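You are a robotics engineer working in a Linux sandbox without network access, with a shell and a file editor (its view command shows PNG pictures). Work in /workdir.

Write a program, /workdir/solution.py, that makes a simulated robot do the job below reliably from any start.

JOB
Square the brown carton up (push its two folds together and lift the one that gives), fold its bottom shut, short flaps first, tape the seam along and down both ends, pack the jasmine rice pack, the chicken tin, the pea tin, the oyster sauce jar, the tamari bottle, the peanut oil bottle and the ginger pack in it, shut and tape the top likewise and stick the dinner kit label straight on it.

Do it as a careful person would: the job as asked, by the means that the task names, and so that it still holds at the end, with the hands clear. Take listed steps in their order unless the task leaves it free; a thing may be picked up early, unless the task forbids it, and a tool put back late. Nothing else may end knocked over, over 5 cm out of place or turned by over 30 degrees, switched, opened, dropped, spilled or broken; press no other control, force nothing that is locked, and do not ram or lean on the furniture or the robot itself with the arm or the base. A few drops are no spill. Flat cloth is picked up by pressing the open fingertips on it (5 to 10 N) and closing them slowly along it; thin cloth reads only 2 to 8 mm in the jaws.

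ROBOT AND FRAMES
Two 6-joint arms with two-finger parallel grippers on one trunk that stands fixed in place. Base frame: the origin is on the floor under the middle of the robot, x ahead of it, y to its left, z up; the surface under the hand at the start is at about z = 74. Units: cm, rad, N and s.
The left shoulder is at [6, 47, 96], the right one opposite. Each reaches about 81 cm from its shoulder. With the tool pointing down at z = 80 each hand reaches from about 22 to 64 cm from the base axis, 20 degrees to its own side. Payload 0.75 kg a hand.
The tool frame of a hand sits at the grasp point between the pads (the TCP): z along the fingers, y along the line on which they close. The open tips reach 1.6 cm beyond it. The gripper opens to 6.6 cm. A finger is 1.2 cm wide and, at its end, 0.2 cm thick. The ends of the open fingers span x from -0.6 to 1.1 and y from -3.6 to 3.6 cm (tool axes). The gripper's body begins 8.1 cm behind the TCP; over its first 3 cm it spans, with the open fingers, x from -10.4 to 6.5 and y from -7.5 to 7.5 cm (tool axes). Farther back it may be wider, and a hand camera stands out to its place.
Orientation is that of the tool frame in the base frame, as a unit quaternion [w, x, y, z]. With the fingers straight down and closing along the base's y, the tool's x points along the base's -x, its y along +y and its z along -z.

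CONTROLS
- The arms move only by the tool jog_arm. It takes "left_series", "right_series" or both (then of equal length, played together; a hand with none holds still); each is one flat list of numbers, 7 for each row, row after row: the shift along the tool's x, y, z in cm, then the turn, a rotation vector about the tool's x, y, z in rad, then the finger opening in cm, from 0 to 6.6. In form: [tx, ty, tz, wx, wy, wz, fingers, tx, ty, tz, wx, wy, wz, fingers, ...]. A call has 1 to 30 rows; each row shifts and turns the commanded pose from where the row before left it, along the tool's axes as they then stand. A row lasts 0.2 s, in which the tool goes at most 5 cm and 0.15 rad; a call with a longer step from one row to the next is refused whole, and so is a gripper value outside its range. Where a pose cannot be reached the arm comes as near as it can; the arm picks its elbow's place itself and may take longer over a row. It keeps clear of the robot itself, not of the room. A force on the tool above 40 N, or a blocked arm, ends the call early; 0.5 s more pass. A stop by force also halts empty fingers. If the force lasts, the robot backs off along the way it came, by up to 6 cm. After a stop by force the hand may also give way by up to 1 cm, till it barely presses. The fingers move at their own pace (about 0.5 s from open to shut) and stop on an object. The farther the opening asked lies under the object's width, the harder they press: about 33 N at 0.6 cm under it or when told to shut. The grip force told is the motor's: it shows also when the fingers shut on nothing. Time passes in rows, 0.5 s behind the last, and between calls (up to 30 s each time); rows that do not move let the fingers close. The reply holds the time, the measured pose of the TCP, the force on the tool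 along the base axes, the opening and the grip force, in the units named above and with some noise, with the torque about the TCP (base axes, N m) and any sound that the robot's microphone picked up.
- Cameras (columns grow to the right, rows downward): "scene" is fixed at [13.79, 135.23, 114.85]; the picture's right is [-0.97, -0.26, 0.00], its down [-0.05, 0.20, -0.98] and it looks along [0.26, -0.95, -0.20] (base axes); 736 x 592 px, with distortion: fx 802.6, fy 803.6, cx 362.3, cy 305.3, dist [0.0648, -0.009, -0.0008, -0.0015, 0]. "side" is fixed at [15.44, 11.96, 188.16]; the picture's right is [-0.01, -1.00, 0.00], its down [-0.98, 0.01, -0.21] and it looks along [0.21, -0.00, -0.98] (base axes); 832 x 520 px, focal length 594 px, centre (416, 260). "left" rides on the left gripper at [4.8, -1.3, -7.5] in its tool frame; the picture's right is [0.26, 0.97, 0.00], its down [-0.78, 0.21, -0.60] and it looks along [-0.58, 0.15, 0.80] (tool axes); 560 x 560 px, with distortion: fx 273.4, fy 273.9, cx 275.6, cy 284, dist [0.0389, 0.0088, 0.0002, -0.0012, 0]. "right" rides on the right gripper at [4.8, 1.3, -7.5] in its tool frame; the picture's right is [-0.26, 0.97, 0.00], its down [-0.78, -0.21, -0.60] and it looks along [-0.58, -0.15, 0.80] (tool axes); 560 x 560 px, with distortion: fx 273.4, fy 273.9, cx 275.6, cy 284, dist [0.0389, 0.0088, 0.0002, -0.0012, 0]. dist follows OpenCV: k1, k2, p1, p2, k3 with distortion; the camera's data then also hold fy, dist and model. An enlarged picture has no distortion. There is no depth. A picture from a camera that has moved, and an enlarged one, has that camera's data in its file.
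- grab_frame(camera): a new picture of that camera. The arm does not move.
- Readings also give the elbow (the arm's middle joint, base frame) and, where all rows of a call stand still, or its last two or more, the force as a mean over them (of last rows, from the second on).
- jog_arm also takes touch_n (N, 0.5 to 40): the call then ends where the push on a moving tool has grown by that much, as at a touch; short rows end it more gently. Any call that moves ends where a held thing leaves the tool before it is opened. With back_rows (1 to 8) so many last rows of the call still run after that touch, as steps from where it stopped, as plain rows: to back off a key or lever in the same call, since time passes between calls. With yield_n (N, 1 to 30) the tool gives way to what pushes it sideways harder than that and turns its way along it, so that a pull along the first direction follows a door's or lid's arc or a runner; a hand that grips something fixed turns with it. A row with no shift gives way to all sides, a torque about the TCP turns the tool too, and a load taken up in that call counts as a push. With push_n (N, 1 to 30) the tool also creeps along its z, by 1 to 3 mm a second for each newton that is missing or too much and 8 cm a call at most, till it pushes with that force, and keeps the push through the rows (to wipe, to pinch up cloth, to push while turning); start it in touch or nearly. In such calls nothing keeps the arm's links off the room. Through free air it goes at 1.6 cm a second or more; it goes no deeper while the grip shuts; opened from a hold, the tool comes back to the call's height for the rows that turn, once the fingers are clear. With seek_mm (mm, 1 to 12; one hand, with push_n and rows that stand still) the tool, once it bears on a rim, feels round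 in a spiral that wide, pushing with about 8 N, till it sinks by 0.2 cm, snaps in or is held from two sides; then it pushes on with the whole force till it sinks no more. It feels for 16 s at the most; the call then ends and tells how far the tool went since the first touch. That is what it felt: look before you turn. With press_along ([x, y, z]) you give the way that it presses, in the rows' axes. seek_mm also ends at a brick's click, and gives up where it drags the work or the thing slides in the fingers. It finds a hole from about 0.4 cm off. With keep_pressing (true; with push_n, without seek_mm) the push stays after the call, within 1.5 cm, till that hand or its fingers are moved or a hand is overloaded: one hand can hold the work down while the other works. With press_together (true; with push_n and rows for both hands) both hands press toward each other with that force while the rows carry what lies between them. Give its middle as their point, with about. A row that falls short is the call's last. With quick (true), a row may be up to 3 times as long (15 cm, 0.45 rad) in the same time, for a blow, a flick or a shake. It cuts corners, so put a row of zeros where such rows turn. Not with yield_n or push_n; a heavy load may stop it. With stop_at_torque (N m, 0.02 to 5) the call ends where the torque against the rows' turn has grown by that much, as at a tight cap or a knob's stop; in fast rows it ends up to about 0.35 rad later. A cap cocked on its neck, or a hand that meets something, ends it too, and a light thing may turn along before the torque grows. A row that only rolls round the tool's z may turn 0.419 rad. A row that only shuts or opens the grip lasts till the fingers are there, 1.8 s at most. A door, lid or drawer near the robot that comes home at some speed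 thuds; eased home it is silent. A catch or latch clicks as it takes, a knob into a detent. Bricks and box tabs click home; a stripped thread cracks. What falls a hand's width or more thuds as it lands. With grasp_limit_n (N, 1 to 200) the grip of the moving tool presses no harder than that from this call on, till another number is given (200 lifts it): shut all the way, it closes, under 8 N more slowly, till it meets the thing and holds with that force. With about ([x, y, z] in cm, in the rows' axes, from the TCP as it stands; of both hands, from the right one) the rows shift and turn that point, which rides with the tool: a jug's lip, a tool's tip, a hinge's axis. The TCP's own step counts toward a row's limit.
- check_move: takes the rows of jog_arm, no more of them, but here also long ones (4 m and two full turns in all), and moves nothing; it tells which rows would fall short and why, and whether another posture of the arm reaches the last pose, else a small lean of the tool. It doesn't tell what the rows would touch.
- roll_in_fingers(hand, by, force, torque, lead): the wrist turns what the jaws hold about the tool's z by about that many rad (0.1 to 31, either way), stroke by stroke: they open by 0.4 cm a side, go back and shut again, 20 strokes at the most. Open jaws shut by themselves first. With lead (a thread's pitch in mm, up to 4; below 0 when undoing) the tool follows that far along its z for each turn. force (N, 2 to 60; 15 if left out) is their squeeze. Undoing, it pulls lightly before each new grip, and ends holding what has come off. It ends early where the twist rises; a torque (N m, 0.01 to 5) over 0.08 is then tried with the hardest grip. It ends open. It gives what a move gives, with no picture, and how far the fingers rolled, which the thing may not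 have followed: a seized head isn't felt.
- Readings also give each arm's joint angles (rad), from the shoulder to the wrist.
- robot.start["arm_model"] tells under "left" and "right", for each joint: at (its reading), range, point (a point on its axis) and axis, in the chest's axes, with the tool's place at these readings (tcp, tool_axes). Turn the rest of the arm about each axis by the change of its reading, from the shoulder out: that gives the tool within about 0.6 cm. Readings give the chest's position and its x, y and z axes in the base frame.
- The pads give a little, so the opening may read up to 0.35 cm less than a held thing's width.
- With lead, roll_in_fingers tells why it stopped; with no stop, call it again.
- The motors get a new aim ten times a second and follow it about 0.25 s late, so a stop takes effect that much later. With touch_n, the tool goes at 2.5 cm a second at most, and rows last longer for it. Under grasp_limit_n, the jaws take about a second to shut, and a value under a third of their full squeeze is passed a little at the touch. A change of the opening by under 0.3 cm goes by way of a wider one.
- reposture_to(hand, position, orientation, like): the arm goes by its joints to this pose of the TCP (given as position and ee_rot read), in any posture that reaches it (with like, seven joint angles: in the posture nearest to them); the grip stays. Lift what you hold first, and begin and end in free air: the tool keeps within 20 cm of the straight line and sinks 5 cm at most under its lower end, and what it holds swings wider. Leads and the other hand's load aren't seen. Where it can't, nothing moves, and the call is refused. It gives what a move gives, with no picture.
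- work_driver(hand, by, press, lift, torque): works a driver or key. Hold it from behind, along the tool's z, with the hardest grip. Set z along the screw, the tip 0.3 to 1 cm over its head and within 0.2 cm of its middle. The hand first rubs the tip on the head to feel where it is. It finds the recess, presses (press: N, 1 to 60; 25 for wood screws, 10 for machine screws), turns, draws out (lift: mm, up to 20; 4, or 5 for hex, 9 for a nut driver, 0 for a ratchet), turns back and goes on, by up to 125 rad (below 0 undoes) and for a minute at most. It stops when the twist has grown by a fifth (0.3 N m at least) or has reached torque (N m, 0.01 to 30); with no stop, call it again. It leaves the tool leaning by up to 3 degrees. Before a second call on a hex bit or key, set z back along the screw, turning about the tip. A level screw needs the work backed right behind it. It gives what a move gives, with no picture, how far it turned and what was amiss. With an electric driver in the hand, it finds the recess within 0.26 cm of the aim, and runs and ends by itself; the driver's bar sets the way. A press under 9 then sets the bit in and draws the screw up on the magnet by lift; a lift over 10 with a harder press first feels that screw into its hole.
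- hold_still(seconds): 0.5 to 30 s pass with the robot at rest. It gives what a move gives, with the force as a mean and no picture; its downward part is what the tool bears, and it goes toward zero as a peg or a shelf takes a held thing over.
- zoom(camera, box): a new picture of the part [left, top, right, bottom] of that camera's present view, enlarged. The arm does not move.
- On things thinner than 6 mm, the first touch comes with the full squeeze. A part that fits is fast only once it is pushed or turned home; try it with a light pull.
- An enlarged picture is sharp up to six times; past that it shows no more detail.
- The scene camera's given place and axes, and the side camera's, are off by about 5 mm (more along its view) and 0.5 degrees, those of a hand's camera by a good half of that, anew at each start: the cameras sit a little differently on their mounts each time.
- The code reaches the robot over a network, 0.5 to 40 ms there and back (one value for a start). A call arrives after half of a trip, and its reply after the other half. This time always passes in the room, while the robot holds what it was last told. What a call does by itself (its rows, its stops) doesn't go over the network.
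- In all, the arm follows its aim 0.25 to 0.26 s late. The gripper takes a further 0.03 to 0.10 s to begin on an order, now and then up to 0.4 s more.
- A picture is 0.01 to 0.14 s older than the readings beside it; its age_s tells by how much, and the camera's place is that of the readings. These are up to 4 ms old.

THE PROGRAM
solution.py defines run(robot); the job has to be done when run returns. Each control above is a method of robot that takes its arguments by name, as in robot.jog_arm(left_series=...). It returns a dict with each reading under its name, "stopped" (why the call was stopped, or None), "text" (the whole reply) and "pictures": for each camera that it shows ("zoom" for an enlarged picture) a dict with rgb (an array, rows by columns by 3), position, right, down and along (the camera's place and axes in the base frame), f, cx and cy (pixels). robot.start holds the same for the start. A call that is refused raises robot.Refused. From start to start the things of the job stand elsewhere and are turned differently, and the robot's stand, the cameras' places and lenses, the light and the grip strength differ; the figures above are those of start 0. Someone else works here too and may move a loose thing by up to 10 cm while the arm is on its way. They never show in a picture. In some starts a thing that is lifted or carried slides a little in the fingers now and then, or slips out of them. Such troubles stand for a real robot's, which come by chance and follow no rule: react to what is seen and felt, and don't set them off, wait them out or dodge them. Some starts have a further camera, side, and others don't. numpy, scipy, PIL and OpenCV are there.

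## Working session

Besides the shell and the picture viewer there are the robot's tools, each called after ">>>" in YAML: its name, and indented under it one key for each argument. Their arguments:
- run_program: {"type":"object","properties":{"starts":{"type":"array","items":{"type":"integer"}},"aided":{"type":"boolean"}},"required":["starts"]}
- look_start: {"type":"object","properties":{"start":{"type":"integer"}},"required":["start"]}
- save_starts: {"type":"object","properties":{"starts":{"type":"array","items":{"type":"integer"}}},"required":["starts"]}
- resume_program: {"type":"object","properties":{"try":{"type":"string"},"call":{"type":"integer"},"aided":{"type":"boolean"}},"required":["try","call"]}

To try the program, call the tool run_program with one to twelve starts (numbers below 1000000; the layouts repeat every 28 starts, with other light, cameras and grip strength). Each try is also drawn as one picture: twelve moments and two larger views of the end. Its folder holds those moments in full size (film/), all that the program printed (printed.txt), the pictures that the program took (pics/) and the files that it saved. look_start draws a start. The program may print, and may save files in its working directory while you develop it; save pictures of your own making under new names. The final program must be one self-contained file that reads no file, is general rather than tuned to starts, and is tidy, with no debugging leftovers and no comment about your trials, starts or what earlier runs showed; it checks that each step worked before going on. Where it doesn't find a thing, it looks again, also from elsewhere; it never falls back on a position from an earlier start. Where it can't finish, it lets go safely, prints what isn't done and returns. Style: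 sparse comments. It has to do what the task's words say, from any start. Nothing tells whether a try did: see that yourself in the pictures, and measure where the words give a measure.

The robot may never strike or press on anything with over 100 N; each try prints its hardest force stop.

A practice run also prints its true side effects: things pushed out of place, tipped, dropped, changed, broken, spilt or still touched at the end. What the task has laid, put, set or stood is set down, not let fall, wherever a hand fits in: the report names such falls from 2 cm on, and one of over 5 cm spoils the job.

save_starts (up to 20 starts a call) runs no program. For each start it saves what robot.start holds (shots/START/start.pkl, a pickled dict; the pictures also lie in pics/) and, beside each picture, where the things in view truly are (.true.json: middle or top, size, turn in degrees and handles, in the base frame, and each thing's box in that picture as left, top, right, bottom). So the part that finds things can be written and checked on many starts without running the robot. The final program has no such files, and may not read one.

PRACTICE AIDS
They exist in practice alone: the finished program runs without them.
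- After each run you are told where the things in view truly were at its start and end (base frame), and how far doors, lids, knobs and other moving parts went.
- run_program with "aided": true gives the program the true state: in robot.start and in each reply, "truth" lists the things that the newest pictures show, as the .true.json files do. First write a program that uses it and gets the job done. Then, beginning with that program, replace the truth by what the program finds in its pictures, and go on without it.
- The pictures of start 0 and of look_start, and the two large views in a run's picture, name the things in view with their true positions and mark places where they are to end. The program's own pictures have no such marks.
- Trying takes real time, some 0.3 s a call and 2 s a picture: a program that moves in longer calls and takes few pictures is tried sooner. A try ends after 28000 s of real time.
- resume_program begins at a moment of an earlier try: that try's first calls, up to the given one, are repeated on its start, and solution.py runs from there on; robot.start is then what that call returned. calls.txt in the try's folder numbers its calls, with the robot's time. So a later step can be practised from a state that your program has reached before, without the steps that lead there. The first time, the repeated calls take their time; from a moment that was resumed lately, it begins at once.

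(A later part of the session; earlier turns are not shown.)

```bash
cd /workdir && cat src/g_carton.py
```

```text
# ---- The carton ----

INVERTED, UPRIGHT = TABLE + 13.6, TABLE + 5.8
SPREAD = -69


def on_flap(carton, k, angle, point, along, camera):
    """The tool pose with the tips at a point of a flap; the directions are the carton's."""
    R = carton.frame[:3, :3]
    return tip(apply(carton.flap(k, angle), point), R @ along, R @ camera)


def on_bed(start, end, share, s, height=0):
    """A fingertip on the flat carton, a share of its way from one spot to another."""
    point = apply(blend(start, end, share), (np.clip(40 - (start + end)[0, 3] / 2, -4, 2), 14.5 * s - 7.5, 1 - 0.2 * s + height))
    outward = (point - SHOULDER[SIDES[s < 0]]) * (1, 1, 0)
    return tip(point, lean(np.clip(2 * norm(outward) - 102, 10, 40), outward), -outward)


def on_fold(bed, s, angle, press=0.0, lift=0.0):
    """An edge of the closed tips pressing into the left or right fold of a lying carton that is open by an angle."""
    late = np.interp(angle, (50, 90), (0, 1))
    bed = bed @ shift(0, -4 * late, 0)
    if s > 0:
        return bed @ tip((0, 11 - press, 0.22 + 0.3 * late + lift), lean(34 + 10 * late, -Y), -X) @ shift(0, 0.2, 0)
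    point = (0, press - 11 - 16 * cos(angle), 0.43 + 16 * sin(angle) + lift)
    return bed @ tip(point, lean(23 + late * np.interp(bed[1, 3], (6, 17), (-15, 7)), Y), Y) @ shift(-0.55, 0, 0)


def opening_way(bed, s, ajar=0):
    return [on_fold(bed, s, ajar, -1.2, 4)] + [on_fold(bed @ shift(0, 1.2, 0), s, angle) for angle in (ajar, 90)]


def pinch(carton, k, off=0.0):
    return carton.flap(k, carton.upper[k]) @ tip((off, -2 if k == FAR else -2.8, 6.05), lean(45, Y), Y if k == FAR else -Y)


def sheared(cell, corner):
    """The inverted carton on the spot where its corners are bent."""
    far = spot(48, np.clip(0.4 * cell.bed[1, 3] - 5, -7, 0.5) + (90 - corner) / 9, INVERTED + 0.5, 0)
    return Carton(far @ inv(Carton(np.eye(4), corner).wall(FAR)), corner)


def clamp(frame, s, grip, slope, gap):
    """Open tips against a long wall, toward the upper flaps' side by a slope."""
    camera, twist = grip
    point = shift(0, s * (8.35 + gap + 0.55 * abs(sin(slope))), -3)
    return frame @ point @ turn(Y, twist) @ tip(0, vec(0, -s * cos(slope), -sin(slope)), camera * Z)


def choose_sites(cell):
    def room(bed):
        return min(2, clearance(Carton.lying(*bed[:2, 3], 0).parts() + hand_parts(on_fold(bed, -1, 0, -2), 0), tools))

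    tools = cell.gun.parts() + cell.feeder.parts()
    cell.bed = max((spot(46, y, TABLE, 0) for y in range(-8, 19)), key=room)
    x = np.clip(cell.front + 7, 37, 38)
    cell.bottom_site, cell.top_site = spot(x, -1, INVERTED, -36), spot(x, -1, UPRIGHT, -34)


def workroom(cell):
    """What the carton and the left hand will sweep until the bottom is shut."""
    beds = [blend(cell.carton.bed, cell.bed, t) for t in np.linspace(0, 1, 5)]
    frames = [blend(sheared(cell, 90).frame, cell.bottom_site, t) for t in (0.5, 1)]
    parts = [Part(bed, (-15, -28.5, 0), (15, 12.5, 9)) for bed in beds] + [Part(T, (-13, -10, -14), (13, 10, 0)) for T in frames]
    parts += [part for corner in range(40, 141, 20) for part in sheared(cell, corner).parts()]
    hands = [on_bed(cell.carton.bed, cell.bed, share, 1) for share in np.linspace(0, 1, 5)]
    hands += [on_fold(cell.bed, 1, angle, press) for angle, press in ((0, -1.7), (90, -1.2))]
    return parts + [part for T in hands for part in hand_parts(T, 0)]


def packing_room(cell):
    hands = [clamp(cell.top_site @ turn(Y, 180), 1, (camera, 0), -42, gap) for camera in (-1, 1) for gap in (-1, 4)]
    parts = [Part(cell.top_site, (-x, -y, -6), (x, y, 6)) for x, y in ((20, 9), (12, 17))]
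    return parts + [part for T in hands for part in hand_parts(T, 0)]


def make_room(cell, needed):
    """Clears what is needed now, and as far as it can leaves the groceries ready for packing."""
    def stow(thing):
        return clearance(thing.parts(), needed) < -0.5 and set_aside(cell, cell.left, thing, needed)

    needed, later = ([Part(part.frame, -part.half - 1, part.half + 1, None, part.curved) for part in parts]
                     for parts in (needed, packing_room(cell)))
    carton, waiting = Carton(cell.top_site, 90, [SPREAD] * 4, 90), cell.groceries
    for _ in range(12):
        left = [thing for thing in waiting if not make_handy(cell, thing, carton, needed + later)]
        if len(left) == len(waiting) and not any(stow(thing) or hand_over(cell, thing) for thing in left):
            break
        waiting = left
    require(all(clearance(thing.parts(), needed) > -1.5 for thing in waiting), 'there is no room for the carton')


def slide_to_bed(cell):
    for count in tries(5, 'the flat carton does not slide'):
        cell.measure(cell.right, 0.5)
        ends = cell.carton.bed, cell.bed
        if np.dot(apart(*ends), (1, 20)) < 2 + 0.4 * count and cell.right.entry(opening_way(ends[0], -1))[0] > 0.05:
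            return
        for arm in cell.arms:
            arm.grip = 0
            arm.reach(on_bed(*ends, 0, arm.sign, 3), on_bed(*ends, 1, arm.sign))
        cell.both(lambda s: [on_bed(*ends, 0, s)], 4, lambda s: -3 * Z)
        cell.both(lambda s: [on_bed(*ends, share, s) for share in np.linspace(0, 1, 6)], 7, lambda s: -4 * Z)
        cell.both(lambda s: [on_bed(*ends, 1, s, 5)], 10)
        cell.carton.become(Carton.lying(*cell.bed[:2, 3], 0))
        cell.left.park()


def open_up(cell):
    """Pushes the two folds together and lifts the one that gives."""
    def squeeze(force, *angles):
        diagonal = unit((0, 22 + 16 * cos(angles[-1]), -16 * sin(angles[-1])))
        cell.both(lambda s: [on_fold(beds[s], s, max(a, ajar)) for a in angles], 4, lambda s: force * (diagonal if s < 0 else -Y))

    ajar = cell.carton.corner - 3 if cell.carton.corner > 7 else 0
    if not ajar:
        slide_to_bed(cell)
    bed = cell.carton.bed @ shift(0, 1.2, 0)
    for arm in cell.arms:
        arm.grip = 0
        arm.reach(*opening_way(cell.carton.bed, arm.sign, ajar))
    cell.both(lambda s: [on_fold(cell.carton.bed, s, ajar, -1.2)], 4, lambda s: (-1.5 if s > 0 or ajar else -3.5) * Z)
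    beds = {arm.sign: pose(arm.lag * (1, arm.sign > 0, 1)) @ bed for arm in cell.arms}
    *before, against = (on_fold(beds[-1], -1, max(1.1, ajar), press) for press in (-2.2, -1.5, 0))
    cell.right.move(*before, speed=3)
    cell.right.correct(0.7)
    cell.right.move(against, speed=3)
    for force, *angles in ((8, 0.4), (20, 8), (20, 16), (8, 25, 35), (6, 50))[3 * (ajar > 8):]:
        squeeze(force, *angles)
    if (cell.left.lag - cell.right.lag) @ bed[:3, 1] < 2.3:
        squeeze(4, 65, 80, 90)
        cell.right.move(*[on_fold(bed, -1, 90, press, lift) for press, lift in ((-3, 0), (-11, 2), (-19, 6))])
        cell.carton.become(Carton.lying(*apply(bed, -4 * Y)[:2], bearing(bed[:3, 0]), 30))
    else:
        squeeze(8, 35, 20, 2)
        cell.right.move(on_fold(bed, -1, 2, -2), on_fold(bed, -1, 2, -2, 8), speed=6)
    cell.left.move(on_fold(beds[1], 1, 50, -0.5, 0.3), speed=4)
    cell.left.slide(0, 0, 12)
    cell.left.park()
    cell.measure(cell.right, 8)
    require(cell.carton.corner > 23, 'the carton did not open')


def take_flap(cell, arm, way, *later):
    """Pinches a flap; a function gives the poses and openings on the way there, from the carton as last measured."""
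    for _ in tries(3, 'the fingers miss the flap'):
        poses, gaps = zip(*way())
        arm.grip = gaps[0]
        arm.reach(*poses, *later)
        for T, gap in zip(poses[1:], gaps[1:]):
            arm.grip = gap
            arm.move(T, speed=6)
        if arm.clasp(0.3):
            return
        arm.fingers(2.5)
        arm.move(*poses[::-1], speed=8)
        cell.measure(arm, 8)


def stand_up(cell):
    """Takes the carton by a short bottom flap and stands it on its top flaps."""
    def way():
        T = pinch(carton, FAR)
        return [(shift(0, 0, 5) @ T @ shift(-2, 0, -6.3), 4.5), (T @ shift(-2, 0, -6.3), 4.5), (T, 4.5)]

    carton, arm, end = cell.carton, cell.right, sheared(cell, 46)
    take_flap(cell, arm, way, shift(0, 0, 14) @ pinch(carton, FAR))
    arm.carry(carton)
    arm.slide(0, 0, 14)
    arm.reach(shift(0, 0, 5) @ pinch(end, FAR), pinch(end, FAR), pinch(Carton(cell.bottom_site), FAR))
    arm.move(pinch(end, FAR), speed=6)
    arm.carry()
    carton.become(end)
    cell.measure(cell.left, 8)


def square(cell):
    """Bends the corners past square, so that they stay square, and carries the carton to where it is closed."""
    def bring(*cartons, speed=12, lift=1.3):
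        cell.both(lambda s: [shift(0, 0, lift) @ pinch(carton, 1 + s) for carton in cartons], speed)

    def way():
        return [(pinch(cell.carton, NEAR, off) @ shift(0, 0, -back), gap)
                for off, back, gap in ((0.5, 7, 3.4), (0.5, 1.2, 3.4), (0, 1.2, 1.4), (0, 0, 1.4))]

    arm, site, corner = cell.left, cell.bottom_site, 90
    take_flap(cell, arm, way, *[pinch(sheared(cell, a), NEAR) for a in (46, 90, 150)], pinch(Carton(site), NEAR))
    bring(*[sheared(cell, a) for a in np.linspace(cell.carton.corner, 152, 14)])
    cell.wait(2)
    bring(*[sheared(cell, a) for a in np.linspace(152, 90, 9)])
    bring(*[Carton(blend(sheared(cell, 90).frame, shift(0, 0, 0.5) @ site, t)) for t in np.linspace(0, 1, 6)], speed=8)
    for _ in tries(4, 'the carton does not stay square'):
        cell.carton.become(Carton(site))
        bring(Carton(site, corner), speed=4, lift=0)
        arm.fingers(4.5)
        arm.back(7)
        cell.measure(arm, 5)
        if abs(cell.carton.corner - 90) < 3.6:
            return
        corner += 90 - cell.carton.corner
        take_flap(cell, arm, way)


def fold_short_flap(cell, arm):
    """Bends a short flap far into the carton, so that it stays level."""
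    def pushing(*steps):
        return [crease @ tip((-inward, 3 + drift * (z < 5), z), lean(tilt, Y), -Y) for inward, z, tilt in steps]

    crease = cell.carton.flap(1 + arm.sign, 0)
    for drift in (0, 1, -1):
        way = pushing((-2, 10, 40), (-2, 6.5, 35), (1, 6.5, 35), (4, 4, 30), (4.5, 0, 25), (3.5, -3.3, 20), (1.85 + 0.35 * arm.sign, -4, 20))
        arm.grip = 0
        arm.reach(*way)
        arm.move(*way, speed=7)
        jammed = arm.lag[2] > 2.5
        cell.wait(0.5 if jammed else 10)
        arm.move(*pushing((4, -2, 20), (5, 4, 30), (5, 10, 40))[int(jammed):], speed=10)
        if not jammed:
            break
    cell.carton.upper[1 + arm.sign] = 88


def straddle_seam(cell):
    way = [cell.carton.top @ tip((-6, y, z), lean(40, X), -X) for y, z in ((2.5, 9.5), (2, 6), (1, 3), (0, 0.3))]
    cell.left.grip = OPEN
    cell.left.reach(*way)
    cell.left.move(*way, speed=8)
    cell.left.move(way[-1], push=-9 * Z)


def hold_seam(cell):
    """The left hand leaves its long flap and comes down on both, which frees the right hand; False if one gets away."""
    arm = cell.left
    arm.move(shift(0, 0, 3) @ arm.goal, shift(1, 5, 10) @ arm.goal)
    cell.carton.upper[:] = 90, 50, 90, 90
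    straddle_seam(cell)
    cell.carton.upper[:] = 90
    cell.right.move(shift(0, 0, 3) @ cell.right.goal, shift(-2, -10, 8) @ cell.right.goal)
    if cell.flaps_down(cell.measure(cell.right, 3, 1), (LEFT, RIGHT), (SPREAD, 30, 50)):
        return True
    arm.slide(0, 0, 12, speed=8)
    cell.carton.upper[1::2] = 30
    return False


def shut_bottom(cell):
    def folding(s, angle, off=0.5, x=-2.5):
        return on_flap(carton, 2 - s, angle, (off, -s * x, 6 - angle / 90), lean(46 - angle / 15, -s * Y), -Y)

    def steadying():
        T = on_flap(carton, LEFT, carton.upper[LEFT], (0, 5, 6.4), lean(20, X), X)
        return [(T @ shift(0, 0, -4), 4.5), (T, 4.5)]

    carton, left, right = cell.carton, cell.left, cell.right
    fold_short_flap(cell, left)
    for count in tries(3, 'a short flap stands up again'):
        take_flap(cell, left, steadying)
        if not count:
            right.fingers(4)
            right.back(6)
        fold_short_flap(cell, right)
        left.fingers(4)
        left.back(4)
        left.park()
        if cell.flaps_down(cell.measure(right, 2, 10), (FAR, NEAR), (10, 35, 55)) and carton.upper[FAR] > 83 - 4 * count:
            break
        right.park()
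    for _ in tries(3, 'the long flaps do not stay down'):
        for arm in cell.arms:
            arm.grip = OPEN
            arm.reach(shift(0, 0, 1) @ folding(arm.sign, 0, 4), folding(arm.sign, 0), folding(arm.sign, 91))
        cell.both(lambda s: [folding(s, 0, 2.5)])
        cell.both(lambda s: [folding(s, angle) for angle in range(0, 86 + 7 * s, 13)], 6)
        left.move(left.goal, push=-4 * Z)
        right.move(folding(-1, 78, x=5), folding(-1, 91, x=5), speed=6)
        if hold_seam(cell):
            return


def turn_over(cell):
    def way(s, grip, direction):
        begin = [shift(0, 0, z) @ clamp(start, s, grip, slope, gap) for z, slope, gap in ((6, 42, 4), (0, 42, 2), (0, 42, -1), (9, 35, -1))]
        end = [shift(0, 0, z) @ clamp(cell.top_site @ turn(Y, 180), s, grip, -slope, gap)
               for z, slope, gap in ((11, 35, -1), (3, 41, -0.8), (0.3, 42, -0.4), (0.3, 42, 2.5), (8, 42, 5))]
        return begin + [clamp(spot(41, -1, 97, -5) @ turn(Y, direction * a), s, grip, 0, -1) for a in range(0, 181, 20)] + end

    def best(arm, direction):
        ways = [way(arm.sign, (camera, twist), direction) for twist in (0, -8, 8, -16, 16, 24) for camera in (1, -1)]
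        return max(((min(0.15, arm.entry(w)[0]), w) for w in ways), key=lambda r: r[0])

    def follow(first, last, speed):
        cell.move({arm: plan[arm][1][first:last] for arm in cell.arms}, speed)

    start = cell.carton.frame
    plan = max(({arm: best(arm, direction) for arm in cell.arms} for direction in (1, -1)), key=lambda p: min(r[0] for r in p.values()))
    for arm in cell.arms:
        arm.grip = OPEN
        arm.reach(*plan[arm][1])
    for leg in ((1, 2, 18), (2, 3, 4), (3, 4, 8), (4, 15, 18)):
        follow(*leg)
    with contextlib.suppress(Trouble):
        follow(15, 17, 6)
    follow(17, 18, 5)
    follow(18, 19, 18)
    cell.carton.become(Carton(cell.top_site, 180 - cell.carton.corner, lower=90))
    cell.right.park()
    cell.measure(cell.left)


def spread_flaps(cell):
    """Bends the top flaps outward, out of the hand's way."""
    def long(s, angle, off):
        return on_flap(carton, 2 - s, angle, (off, 0, 6), lean(20 + angle / 20, 0.6 * X - s * Y), -X)

    def short(s, angle, off):
        return on_flap(carton, 1 + s, angle, (off, 0, 6), lean(20, 0.3 * X - s * Y), -X)

    carton = cell.carton
    for arm in cell.arms:
        arm.grip = 0
        arm.reach(shift(0, 0, 5) @ long(arm.sign, 0, -2), long(arm.sign, -120, 0), short(arm.sign, -120, 0))
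    for inside in (long, short):
        cell.both(lambda s: [inside(s, 0, -2)] + [inside(s, -a, -0.6) for a in range(0, 121, 15)], 8)
        cell.wait(8)
        cell.both(lambda s: [inside(s, -a, -1.5) for a in (90, 60, 30, 0)], 10)
    carton.upper[:] = SPREAD


def shut_top(cell):
    def short(s, angle, off, r, side=0):
        toward = -s * Y + s * X * np.interp(angle, (0, 50, 75), (0.45, 0.3, 0))
        return on_flap(carton, 1 + s, angle, (off, side, r), lean(np.interp(angle, (-50, 25), (42, 32)), toward), toward)

    def wedge(x, z):
        return carton.top @ tip((x, 4, z), lean(35, -Y), -Y)

    def fold_short():
        """Lifts and folds both short flaps; the open left hand then keeps them down, a finger on each."""
        lift = ((-70, 2.6, 9.5), (-70, 2.7, 7.4), (-50, 2.6, 6.3), (-25, 1.5, 5.8), (0, 0.7, 6), (25, 0.6, 6), (50, 0.5, 6), (75, 0.3, 6), (92, 0.2, 6))
        for arm in cell.arms:
            arm.grip = 0
            arm.reach(shift(0, 0, 3) @ short(arm.sign, *lift[0]), *[short(arm.sign, *step) for step in lift])
        cell.both(lambda s: [short(s, *step) for step in lift], 8)
        left.move(wedge(-8, 8))
        left.fingers(OPEN)
        cell.move({left: [wedge(*xz) for xz in ((-7.5, 6.5), (-4, 5.5), (-1.5, 2.5), (-0.8, 1.2), (0, 0.3), (0, -1.6))],
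                   right: [short(-1, 100, 0.2, 5.5, -4)]}, 6)
        right.move(short(-1, 90, 6, 6, -6), short(-1, 90, 9, 6, -16))
        carton.upper[::2] = 95

    def fold_long(arm):
        toward = arm.sign * (0.25 * X - Y)
        way = [on_flap(carton, 2 - arm.sign, angle, (off, 3, r), lean(tilt, toward), toward) for angle, off, r, tilt in (
            (-70, 2.4, 10, 55), (-70, 2.2, 7.1, 55), (-50, 1.6, 6.2, 55), (-25, 0.8, 6, 50), (0, 0.5, 6, 45), (25, 0.5, 6, 40),
            (50, 0.5, 6, 40), (75, 0.3, 5.5, 40), (90, -0.4, 5, 40))]
        arm.grip = 0
        arm.reach(shift(0, 0, 6) @ way[0], *way)
        arm.move(*way, speed=8)
        carton.upper[2 - arm.sign] = 90

    carton, left, right = cell.carton, cell.left, cell.right
    cell.measure(left, 1, 8)
    for _ in tries(3, 'the short flaps do not stay down'):
        fold_short()
        if cell.flaps_down(cell.measure(right, 1, 4), (FAR, NEAR), (SPREAD, -40, 0, 30)):
            break
        left.move(wedge(0, 11))
        carton.upper[::2] = 0
    for _ in tries(3, 'the long flaps do not stay down'):
        fold_long(right)
        left.slide(0, 0, 8.6)
        fold_long(left)
        if hold_seam(cell):
            return
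        left.park()
```

```bash
cd /workdir && cat src/c_motion.py
```

```text
# ---- Motion ----

# How far each joint yields to the arm's weight, to its friction and to a load.
DROOP = vec(0, 2.7, 2, 5, 4, 0) / 1000
DRAG = vec(4, 16, 10, 5, 6, 5) / 1000
GIVE = vec(5, 8, 6, 40, 40, 55) / 1000
RAISE = vec(0, -1, 0, 0, 0, 0)


class Arm:
    def __init__(self, hands, side):
        self.hands, self.side, self.sign = hands, side, 1 if side == 'left' else -1
        self.errors, self.grip = np.zeros(18), OPEN
        self.carry()
        self.read(hands.robot.start)
        self.resync()
        self.home = self.solve(tip((34, 42 * self.sign, 106), lean(15, X), -X))

    def read(self, reply):
        s = -self.sign
        self.reading = np.delete(reply[self.side + '_joint angles'], 2) * (s, 1, 1, s, 1, s)
        self.gap, self.squeeze = reply[self.side + '_finger_gap'], reply[self.side + '_grip_force']

    def carry(self, thing=None, weight=0.0):
        self.held, self.weight, self.point = thing, weight, 1.6 * Z
        self.width, self.source = (self.gap, self.goal) if thing else (0, None)
        self.hold = inv(self.goal) @ thing.frame if thing else np.eye(4)
        self.load = [part.moved(inv(self.goal)) for part in thing.parts()] if thing else []

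    def check_load(self):
        thing = self.held
        if thing and self.gap < self.width / 3:
            thing.frame = pose((self.goal - self.source)[:3, 3] * (0.7, 0.7, 0)) @ self.source @ self.hold
            thing.lost = True
            self.carry()
            raise Slip(f'the {thing.name} slipped out of the fingers')
        if thing:
            thing.frame = self.goal @ self.hold

    def offset(self, q, errors=None):
        """How far the joints truly are from their readings."""
        errors = self.errors if errors is None else errors
        return np.radians(errors[:6] + errors[6:12] * weight_torques(self.side, q))

    def moment(self, T, force):
        centre = self.load[0].frame[:3, 3] if self.load else Z
        return np.cross(T[:3, :3] @ self.point, force) + np.cross(T[:3, :3] @ centre, self.weight * Z)

    def support(self, q):
        """What the command needs on top of a posture to bear the arm and its load, and to push with its point."""
        wrench = np.r_[self.weight * Z + self.force, self.moment(chain(self.side, q)[0], self.force)]
        return GIVE * (jacobian(self.side, q).T @ wrench) / 100 - DROOP * weight_torques(self.side, q)

    def resync(self):
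        self.force, self.push = np.zeros((2, 3))
        self.sent = chain(self.side, self.reading + self.support(self.reading))[0]
        self.q = self.reading + self.offset(self.reading)
        self.drag, self.trim = np.zeros((2, 6))

    def anchor(self):
        """Names the commanded pose outright, since it is not known after a stop."""
        robot, s = self.hands.robot, -self.sign
        self.resync()
        with contextlib.suppress(robot.Refused):
            self.read(robot.reposture_to(hand=self.side, position=self.sent[:3, 3].tolist(),
                                         orientation=np.roll(Rotation.from_matrix(self.sent[:3, :3]).as_quat(), 1).tolist(),
                                         like=np.insert(self.reading * (s, 1, 1, s, 1, s), 2, 0).tolist()))

    def renew(self):
        """Takes up pose and push again, which a stop of the other hand lets go too."""
        q, push = self.q, self.push
        self.anchor()
        self.push = push
        self.hands.send({self: [q] * 4})

    @property
    def goal(self):
        return chain(self.side, self.q)[0]

    @property
    def at(self):
        return chain(self.side, self.reading + self.offset(self.reading))[0]

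    @property
    def lag(self):
        return self.at[:3, 3] - self.goal[:3, 3]

    def parts(self, q):
        T = chain(self.side, q)[0]
        return arm_parts(self.side, q, max(self.gap, self.grip)) + [part.moved(T) for part in self.load]

    def solve(self, T, like=np.zeros(6)):
        options = [q for q in postures(self.side, T) if ease(q - self.offset(q)) > 0]
        require(options, f'the {self.side} hand cannot reach {T[:3, 3].round()}')
        return min(options, key=lambda q: np.abs(q - like).sum())

    def within_reach(self, T):
        outward = unit((apply(T, -HAND * Z) - SHOULDER[self.side]) * (1, 1, 0))
        return pose(-1.2 * max(0, stretch(self.side, T) - 59) * outward) @ T

    def room(self, way, q):
        """How near the joints come to their ends along a list of poses, begun in a posture."""
        least = ease(q - self.offset(q))
        for A, B in zip(way, way[1:]):
            count = int(max(np.array(apart(A, B)) / (4, 0.2))) + 1
            for t in np.arange(1, count + 1) / count:
                before, q = q, min(postures(self.side, blend(A, B, t)), key=lambda p: np.abs(p - q).sum(), default=None)
                if q is None or np.abs(q - before).max() > 0.8:
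                    return -1
                least = min(least, ease(q - self.offset(q)))
        return least

    def entry(self, way):
        """The room along a list of poses and the posture to begin it in."""
        rated = [(self.room(way, q), q) for q in postures(self.side, way[0])]
        return max(rated, key=lambda r: min(r[0], 0.15) - np.abs(r[1] - self.q).sum() / 200, default=(-1, None))

    def row(self, q, remaining):
        self.force = self.force + (self.push - self.force) / (remaining if self.push.any() else min(2, remaining))
        self.drag = np.clip(self.drag + (q - self.q) / 0.008, -1, 1)
        self.trim = self.trim * np.exp(-norm(q - self.q) / 0.5)
        self.q = q
        step = inv(self.sent) @ chain(self.side, q - self.offset(q) + self.support(q) + DRAG * self.drag + self.trim)[0]
        slide, spin = step[:3, 3], rotvec(step[:3, :3])
        slide, spin = slide / max(1, norm(slide) / 4.99), spin / max(1, norm(spin) / 0.149)
        self.sent = self.sent @ pose(slide, rot(spin))
        return [float(v) for v in (*slide, *spin, self.grip)]

    def move(self, *way, speed=18.0, push=0 * Z):
        self.hands.move({self: way}, speed, lambda s: push)

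    def slide(self, *offset, **options):
        self.move(shift(*offset) @ self.goal, **options)

    def back(self, distance, **options):
        self.move(self.goal @ shift(0, 0, -distance), **options)

    def fingers(self, gap):
        self.grip = min(gap, OPEN)
        self.hands.follow({self: [self.q]})

    def clasp(self, width):
        self.fingers(0)
        return max(0.1, width - 0.7) < self.gap < width + 0.6

    def correct(self, share=0.9):
        """Takes the present lag out of the moves that follow, except along a push."""
        lag = self.q - self.reading - self.offset(self.reading)
        if self.push.any():
            J, along = jacobian(self.side, self.q), unit(self.push)
            depth = np.r_[along, np.cross(self.goal[:3, :3] @ self.point, along)] @ J @ lag
            lag = lag - np.linalg.solve(J, np.r_[depth * along, 0, 0, 0])
        self.trim = np.clip(self.trim + share * lag, -0.04, 0.04)

    def track(self, corners):
        """The rows of a way by the joints; while the wrist passes through straight, no other joint moves."""
        rows = []
        for a, b in zip(corners, corners[1:]):
            if a[4] * b[4] < 0 and (a != b).sum() > 1:
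                straight = a + (b - a) * a[4] / (a[4] - b[4])
                rows += self.track([a, *[straight + np.clip(q, -0.3, 0.3) * np.eye(6)[4] for q in (a, b)], b])
                continue
            way = [chain(self.side, q)[0] for q in np.linspace(a, b, 9)]
            count = max(np.abs(b - a).max() / 0.2, 8 * (np.array([apart(*pair) for pair in zip(way, way[1:])]) / (4.2, 0.13)).max())
            rows += list(np.linspace(a, b, int(count) + 2)[1:])
        return rows

    def detours(self, end):
        middle = (self.q + end) / 2
        yield []
        for height in (0.12, 0.25, 0.45):
            yield [middle + height * RAISE]
            yield [self.q + height * RAISE, end + height * RAISE]
        for height in (0, 0.2, 0.4):
            yield [self.q + height * RAISE, self.home, end + height * RAISE]
        for height, angle in itertools.product((0.35, 0.55), range(0, 360, 45)):
            aside = self.q + np.linalg.pinv(jacobian(self.side, self.q)[:3]) @ (6 * heading(angle))
            yield [aside, aside + height * RAISE, end + 0.15 * RAISE]
        rng = np.random.default_rng(0)
        for _ in range(150):
            yield [q + RAISE * rng.uniform(0, 0.3) + rng.normal(0, spread, 6) * (0.5, 0.3, 0.5, 1, 1, 1)
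                   for q, spread in ((self.q, 0.15), (middle, 0.6), (end, 0.15))]

    def route(self, end):
        """A track to a posture round what is in the way; the berth narrows only toward the two ends."""
        obstacles = self.hands.obstacles(self)
        first, last = (clearances(self.parts(q), obstacles) for q in (self.q, end))
        widest = np.where(np.minimum(first, last) < -1, np.minimum(first, last), 3)
        best, chosen = -1.5, None
        for vias in self.detours(end):
            if any(ease(q) < min(0.1, ease(self.q), ease(end)) for q in vias):
                continue
            track = self.track([self.q, *vias, end])
            spare = 0
            for k, q in enumerate(track):
                berth = np.minimum(widest, np.minimum(first + 0.7 * k, last + 0.7 * (len(track) - k - 2)))
                spare = min(spare, (clearances(self.parts(q), obstacles) - berth).min())
                if spare <= best:
                    break
            else:
                best, chosen = spare, track
                if best > -0.1:
                    break
        require(chosen, f'the {self.side} hand finds no free way')
        return chosen

    def travel(self, end):
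        self.push = 0 * Z
        require(any(self.hands.play({self: self.route(end)}) for _ in range(4)), f'the {self.side} hand is held up')

    def reach(self, *way):
        """Travels to the first of some poses, in a posture from which the rest can be followed."""
        room, q = self.entry(way)
        require(room > 0, f'the {self.side} hand cannot work at {way[-1][:3, 3].round()}')
        self.travel(q)

    def park(self):
        self.grip = self.grip if self.held else OPEN
        if np.abs(self.q - self.home).max() > 0.01:
            self.travel(self.home)


class Hands:
    def __init__(self, robot):
        self.robot, self.heard = robot, ''
        self.left, self.right = self.arms = [Arm(self, side) for side in SIDES]

    def other(self, arm):
        return self.arms[arm is self.left]

    def obstacles(self, arm):
        return FURNITURE + self.other(arm).parts(self.other(arm).q)

    def note(self, reply):
        self.heard += str(reply.get('heard', ''))
        for arm in self.arms:
            arm.read(reply)
        return reply['stopped'] or next((key for key in reply if 'out of reach' in key), None)

    def wait(self, seconds):
        self.note(self.robot.hold_still(seconds=seconds))

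    def send(self, tracks):
        series = {arm.side + '_series': [v for k, q in enumerate(track[:30]) for v in arm.row(q, len(track) - k)]
                  for arm, track in tracks.items()}
        return self.note(self.robot.jog_arm(**series))

    def play(self, tracks):
        """Sends joint tracks of equal length; False if the robot stopped short."""
        for first in range(0, max(map(len, tracks.values())), 30):
            stop = self.send({arm: track[first:] for arm, track in tracks.items()})
            for arm in self.arms:
                if stop and arm in tracks:
                    arm.anchor()
                elif stop:
                    arm.renew()
                elif np.abs(arm.q - arm.reading).max() > 1.5:
                    arm.q = arm.solve(arm.goal, arm.reading)
            for arm in self.arms:
                arm.check_load()
            if stop:
                return False
        return True

    def follow(self, tracks):
        """Plays tracks, and goes on more slowly after a stop, which the joints' friction alone can cause."""
        pushes = {arm: arm.push for arm in tracks}
        for _ in tries(3, 'a hand is held up'):
            for arm in tracks:
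                arm.push = pushes[arm]
            if self.play(tracks):
                return
            done = sum(norm(np.array(track) - arm.q) for arm, track in tracks.items()).argmin()
            tracks = {arm: [q for pair in zip([arm.q, *track[done:]], track[done:]) for q in np.linspace(*pair, 3)[1:]]
                      for arm, track in tracks.items()}

    def move(self, ways, speed=18.0, push=None):
        """Moves one hand or both straight through their lists of poses, leg for leg, while a push builds up or fades."""
        for arm in ways:
            arm.push = push(arm.sign) if push else 0 * Z
        legs = max(len(way) for way in ways.values())
        ways = {arm: [arm.goal, *way] + [way[-1]] * (legs - len(way)) for arm, way in ways.items()}
        pace = vec(0.2 * speed, min(0.12, 0.02 * speed))
        clock = np.cumsum([0] + [1e-3 + max((apart(*way[k:k + 2]) / pace).max() for way in ways.values()) for k in range(legs)])
        rows = int(max(clock[-1], *[norm(arm.push - arm.force) / 4 for arm in ways])) + 1
        moments = np.interp(np.linspace(0, clock[-1], rows + 1)[1:], clock, np.arange(legs + 1)) - 1e-9
        tracks = {arm: [arm.q] for arm in ways}
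        for (arm, way), s in itertools.product(ways.items(), moments):
            tracks[arm].append(arm.solve(blend(way[int(s)], way[int(s) + 1], s % 1), tracks[arm][-1]))
            require(np.abs(tracks[arm][-1] - tracks[arm][-2]).max() < 2, f'the {arm.side} wrist is at its end')
        self.follow({arm: track[1:] for arm, track in tracks.items()})

    def both(self, way, speed=18.0, push=None):
        """Moves each hand through the poses that a function gives for its side, 1 or -1."""
        self.move({arm: way(arm.sign) for arm in self.arms}, speed, push)
```

```bash
cd /workdir && cat src/e_cell.py && cat dev/f.sh && ls
```

```text
# ---- Looking ----

# Likely sizes of the joints' offsets, of their give under weight and of the camera mount's errors.
ERROR_SPREAD = [1, 1, 1, 2, 2, 4] + [1e-3, 0.1, 0.2, 0.5, 0.5, 1e-3] + [0.3] * 6
OVERVIEW = (((40, 36, 120), (62, 34)), ((24, 38, 116), (34, 36)), ((30, 20, 118), (42, 14)), ((42, 22, 114), (64, 14)))
ON_EDGE = [shift(0, 0, 5.2) @ turn(Y, pitch) @ turn(X, -90) @ shift(-4.15, -1.1, -2.9) for pitch in (49, -20)]
FOUND = 0.1


def gaze(arm, eye, target, camera):
    return pose(eye, aim(target - eye, camera) @ rot(0.25 * Y)) @ pose(-MOUNT[arm.side][:3, 3])


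def step_at(profile):
    """The index at which a profile rises from low to high."""
    return np.argmin(np.cumsum(profile - np.mean(np.quantile(profile, (0.03, 0.8)))))


class Cell(Hands):
    """The robot with what it knows of the table."""

    def __init__(self, robot):
        super().__init__(robot)
        *self.groceries, self.gun, self.feeder = self.things = [Thing(name) for name in SHAPES]
        self.gun.sides, self.feeder.sides, self.feeder.yaws = ON_EDGE, [], range(-60, 61, 15)
        self.front, self.edge = 18, 66
        self.carton = self.bed = self.bottom_site = self.top_site = self.gun_rest = None

    def loose(self, *without):
        return [part for thing in self.things + [self.carton] if thing and thing not in without for part in thing.parts()]

    def obstacles(self, arm):
        unseen = [UNSEEN] * any(thing.lost or thing.frame is None for thing in self.things)
        return super().obstacles(arm) + OUTSKIRTS + unseen + self.loose(arm.held)

    def picture(self, arm):
        self.wait(0.5)
        other = self.other(arm)
        data = self.robot.grab_frame(camera=arm.side)['pictures'][arm.side]
        return Picture(data, arm, arm_parts(other.side, other.q, other.gap))

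    def viewpoints(self, arm, target, distances):
        for azimuth, tilt, roll, distance in itertools.product(range(0, 360, 30), (8, 25, 40, 55), range(10, 360, 45), distances):
            T = gaze(arm, target - distance * lean(tilt, heading(azimuth)), target, heading(roll))
            for q in postures(arm.side, T)[:1]:
                if ease(q) > 0.2 and q[4] > 0.35 and abs(q[3]) < 1.4 and abs(q[5]) < 2.2 and abs(q[0]) < 1.4:
                    yield q

    def look(self, arm, points, distances=(28, 36, 44), unlike=(), screen=(), facing=Z):
        """Takes a picture from where the points are well seen past a screen, and from a new side."""
        def merit(q):
            place = chain(arm.side, q)[0] @ MOUNT[arm.side]
            eye, (x, y, z) = place[:3, 3], apply(inv(place), points).T
            seen = (np.abs(x) < 0.9 * z) & (np.abs(y + 0.4 * z) < 0.5 * z) & (cast(hiding, eye, unit(points - eye))[1] > norm(points - eye))
            novelty = min([0.6] + [norm(unit(eye - target) - unit(p.place[:3, 3] - target)) for p in unlike])
            return seen.mean() + novelty + min(0.6, unit(eye - target) @ facing) - 0.04 * np.abs(q - arm.q).sum() - 0.004 * norm(eye - target)

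        target, obstacles = points.mean(0), self.obstacles(arm)
        hiding = self.other(arm).parts(self.other(arm).q) + list(screen)
        arm.grip = arm.grip if arm.held else OPEN
        for q in sorted(self.viewpoints(arm, target, distances), key=merit, reverse=True):
            if clearance(arm.parts(q), obstacles) > 3:
                arm.travel(q)
                return self.picture(arm)
        raise Trouble(f'the {arm.side} hand gets no view of {target.round()}')

    def overview(self, arm):
        pictures = []
        for eye, (x, y) in OVERVIEW:
            eye = vec(*eye) * (1, arm.sign, 1)
            arm.travel(arm.solve(gaze(arm, eye, vec(x, y * arm.sign, TABLE), SHOULDER[arm.side] - eye)))
            pictures.append(self.picture(arm))
        arm.park()
        return pictures

    def tour(self, arm, target):
        """Pictures of a place from postures that differ as much as they can."""
        obstacles = self.obstacles(arm)
        options = np.array([q for q in self.viewpoints(arm, target, (36, 46)) if clearance(arm.parts(q), obstacles) > 3])
        require(len(options), f'the {arm.side} hand gets no view of the carton')
        chosen, pictures = [arm.q], []
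        for _ in range(7):
            chosen.append(options[np.min([norm((options - q) * (2, 1.5, 1.5, 1, 1, 0.7)) for q in chosen], 0).argmax()])
        for q in sorted(chosen[1:], key=lambda q: q[5]):
            arm.travel(q)
            pictures.append(self.picture(arm))
        arm.park()
        return pictures

    def calibrate(self):
        """Finds the flat carton, and the arms' errors from the way it looks from many postures."""
        def errors(arm, values):
            return values[:18] if arm is self.left else values[18:36]

        pictures = self.overview(self.left) + self.overview(self.right)
        bed, _ = search(pictures, lambda T: [Part(T, (-13.5, -27, 0), (13.5, 11, 1), 'brown')], range(-48, 49, 12),
                        lambda points: (np.abs(points[:, 0] - 42) < 13) & (np.abs(points[:, 1]) < 31))
        for arm in self.arms:
            pictures += self.tour(arm, apply(bed, (0, -8, 0)))
        values, support, _ = fit(pictures, lambda v: Carton.lying(*v[36:]).parts(), [0] * 36 + [*bed[:2, 3], bearing(bed[:3, 0])],
                                 2 * ERROR_SPREAD + [3, 3, 5], (48, 28, 16, 8, 4, 2, 1.2), lambda p, v: p.placed(errors(p.arm, v)))
        require(support > 0.6, 'the flat carton is not clearly seen')
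        self.carton = Carton.lying(*values[36:])
        for arm in self.arms:
            arm.q = arm.q - arm.offset(arm.q) + arm.offset(arm.q, errors(arm, values))
            arm.errors = errors(arm, values)
        for picture in pictures:
            picture.place = picture.placed(picture.arm.errors)
        return pictures

    def find_edges(self, pictures):
        xs, ys = np.arange(17, 45, 0.5), np.arange(70, 15, -0.5)
        rows = np.array([[(x, y, TABLE) for y in range(-44, 30, 2)] for x in xs])
        columns = np.array([[(x, y, TABLE) for x in range(33, 70)] for y in ys])
        self.front, self.edge = (line[step_at(np.quantile(colour_map(pictures, grid, ['white'], 0), 0.7, 1))]
                                 for line, grid in ((xs, rows), (ys, columns)))

    def locate(self, thing, pictures):
        def allowed(points):
            return (points[:, 0] > self.front) & (points[:, 1] < self.edge + 1)

        frame, quality = search(pictures, thing.shape, thing.yaws, allowed)
        for side in [] if thing.frame is None else thing.sides:
            other, rating = search(pictures, lambda T: thing.shape(T @ side), thing.fallen_yaws, allowed)
            if 0.85 * rating > quality:
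                frame, quality = other @ side, 0.85 * rating
        if quality > FOUND:
            thing.frame, thing.lost = frame, False
        return quality > FOUND

    def find(self, thing, arms, pictures=()):
        """Looks for a thing where it last was, then all over the table."""
        pictures = list(pictures)
        places = [vec(x, y, TABLE + 3) for y in (48, 25, 0, -25, -45) for x in (62, 38)][::1 if thing in self.groceries else -1]
        for place in ([] if thing.frame is None else 2 * [thing.frame[:3, 3] + 3 * Z]) + 2 * places:
            arm = min(arms, key=lambda arm: norm(SHOULDER[arm.side] - place))
            if norm(SHOULDER[arm.side] - place) < 85:
                around = place + [(17 if thing is self.gun else 9) * heading(a) for a in range(0, 360, 60)]
                pictures.append(self.look(arm, around, unlike=pictures, screen=self.carton.parts()))
                if len(pictures) > 1 and self.locate(thing, pictures):
                    return
        raise Trouble(f'the {thing.name} is not to be seen')

    def sight(self, thing, arm):
        """Checks a thing's place from where the hand is; returns how far off it was."""
        before = thing.frame
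        frame, support = refine([self.picture(arm)], thing.shape, before, (12, 5, 2))
        if support < 0.27:
            self.find(thing, [arm])
            return np.inf
        thing.frame = frame
        return np.dot(apart(before, frame), (1, 0 if thing.round and not thing.fallen else 5))

    def measure(self, arm, corner=2, flaps=6):
        """Measures the carton anew, given how far its corners and upper flaps may have turned."""
        def changed(v):
            if abs(carton.frame[2, 2]) < 0.5:
                return Carton.lying(*carton.bed[:2, 3] + v[:2], carton.yaw - 90 + v[2], carton.corner + v[3])
            return Carton(shift(*v[:2], 0) @ carton.frame @ turn(Z, v[2]), carton.corner + v[3], carton.upper + v[4:], carton.lower)

        carton, pictures, guess = self.carton, [], np.zeros(8)
        for _ in tries(3, 'the carton does not look as it should'):
            pictures.append(self.look(arm, changed(guess).outline(), (34, 42, 50), pictures))
            if len(pictures) > 1:
                shifts = [vec(x, y, a, *guess[3:]) for x in range(-12, 13, 2) for y in range(-12, 13, 2) for a in range(-30, 31, 10)]
                parts = [part.moved(inv(carton.frame)) for part in carton.parts()]
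                guess = shifts[likeness(pictures, parts, [changed(v).frame for v in shifts], 300).argmax()]
            fits = [fit(pictures, lambda v: changed(v).parts(), guess - flatter * np.eye(8)[3], [2, 2, 6, corner] + 4 * [flaps], (14, 7, 3, 1.5))
                    for flatter in np.arange(0, 3.6 * corner, 14)]
            values, support, _ = max(fits, key=lambda result: result[1])
            if support > 0.5:
                carton.become(changed(values))
                return pictures

    def flaps_down(self, pictures, flaps, others):
        """Whether some upper flaps look more like lying level than like standing at other angles."""
        def evidence(k, angle):
            _, support, count = fit(pictures, lambda v: Carton(c.frame, c.corner, np.where(np.arange(4) == k, v, c.upper), c.lower).parts(),
                                    [angle], [8], (8, 4, 2))
            return (support - 0.5) * count / len(pictures)

        def level():
            return all(evidence(k, angle) < evidence(k, 90) + (5, 11)[k % 2] for k in flaps for angle in others)

        c = self.carton
        if level():
            return True
        pictures.append(self.look(pictures[0].arm, c.outline(), (34, 42, 50), pictures))
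        return level()


def survey(cell):
    for arm in cell.arms:
        arm.park()
    pictures = cell.calibrate()
    cell.find_edges(pictures)
    for thing in cell.things:
        if not cell.locate(thing, pictures):
            cell.find(thing, cell.arms, pictures)
    choose_sites(cell)
f () 
{ 
    awk -v a=$2 -v b=$3 '{n=$1; if($1=="--"||$1=="!!")n=$2; if(n ~ /^[0-9]+$/) on=(n>=a&&n<=b); if(on) print}' runs/$1/moves.txt | sed -E 's/ S=9.*//; s/tape:[0-9]+ run_gun:[0-9]+ //; s/:[0-9]+//g; s/\{.heard.: //' | cut -c1-150
}
build.py
data
dev
dry.sh
ed.py
mont.py
mv.sh
pics
rep.sh
runs
shots
show.sh
sol_v1.py
solution.py
src
src_072
src_073
src_074
src_076
src_078
src_079
src_081
src_083
src_086
start0
summ.py
tm.sh
v
```

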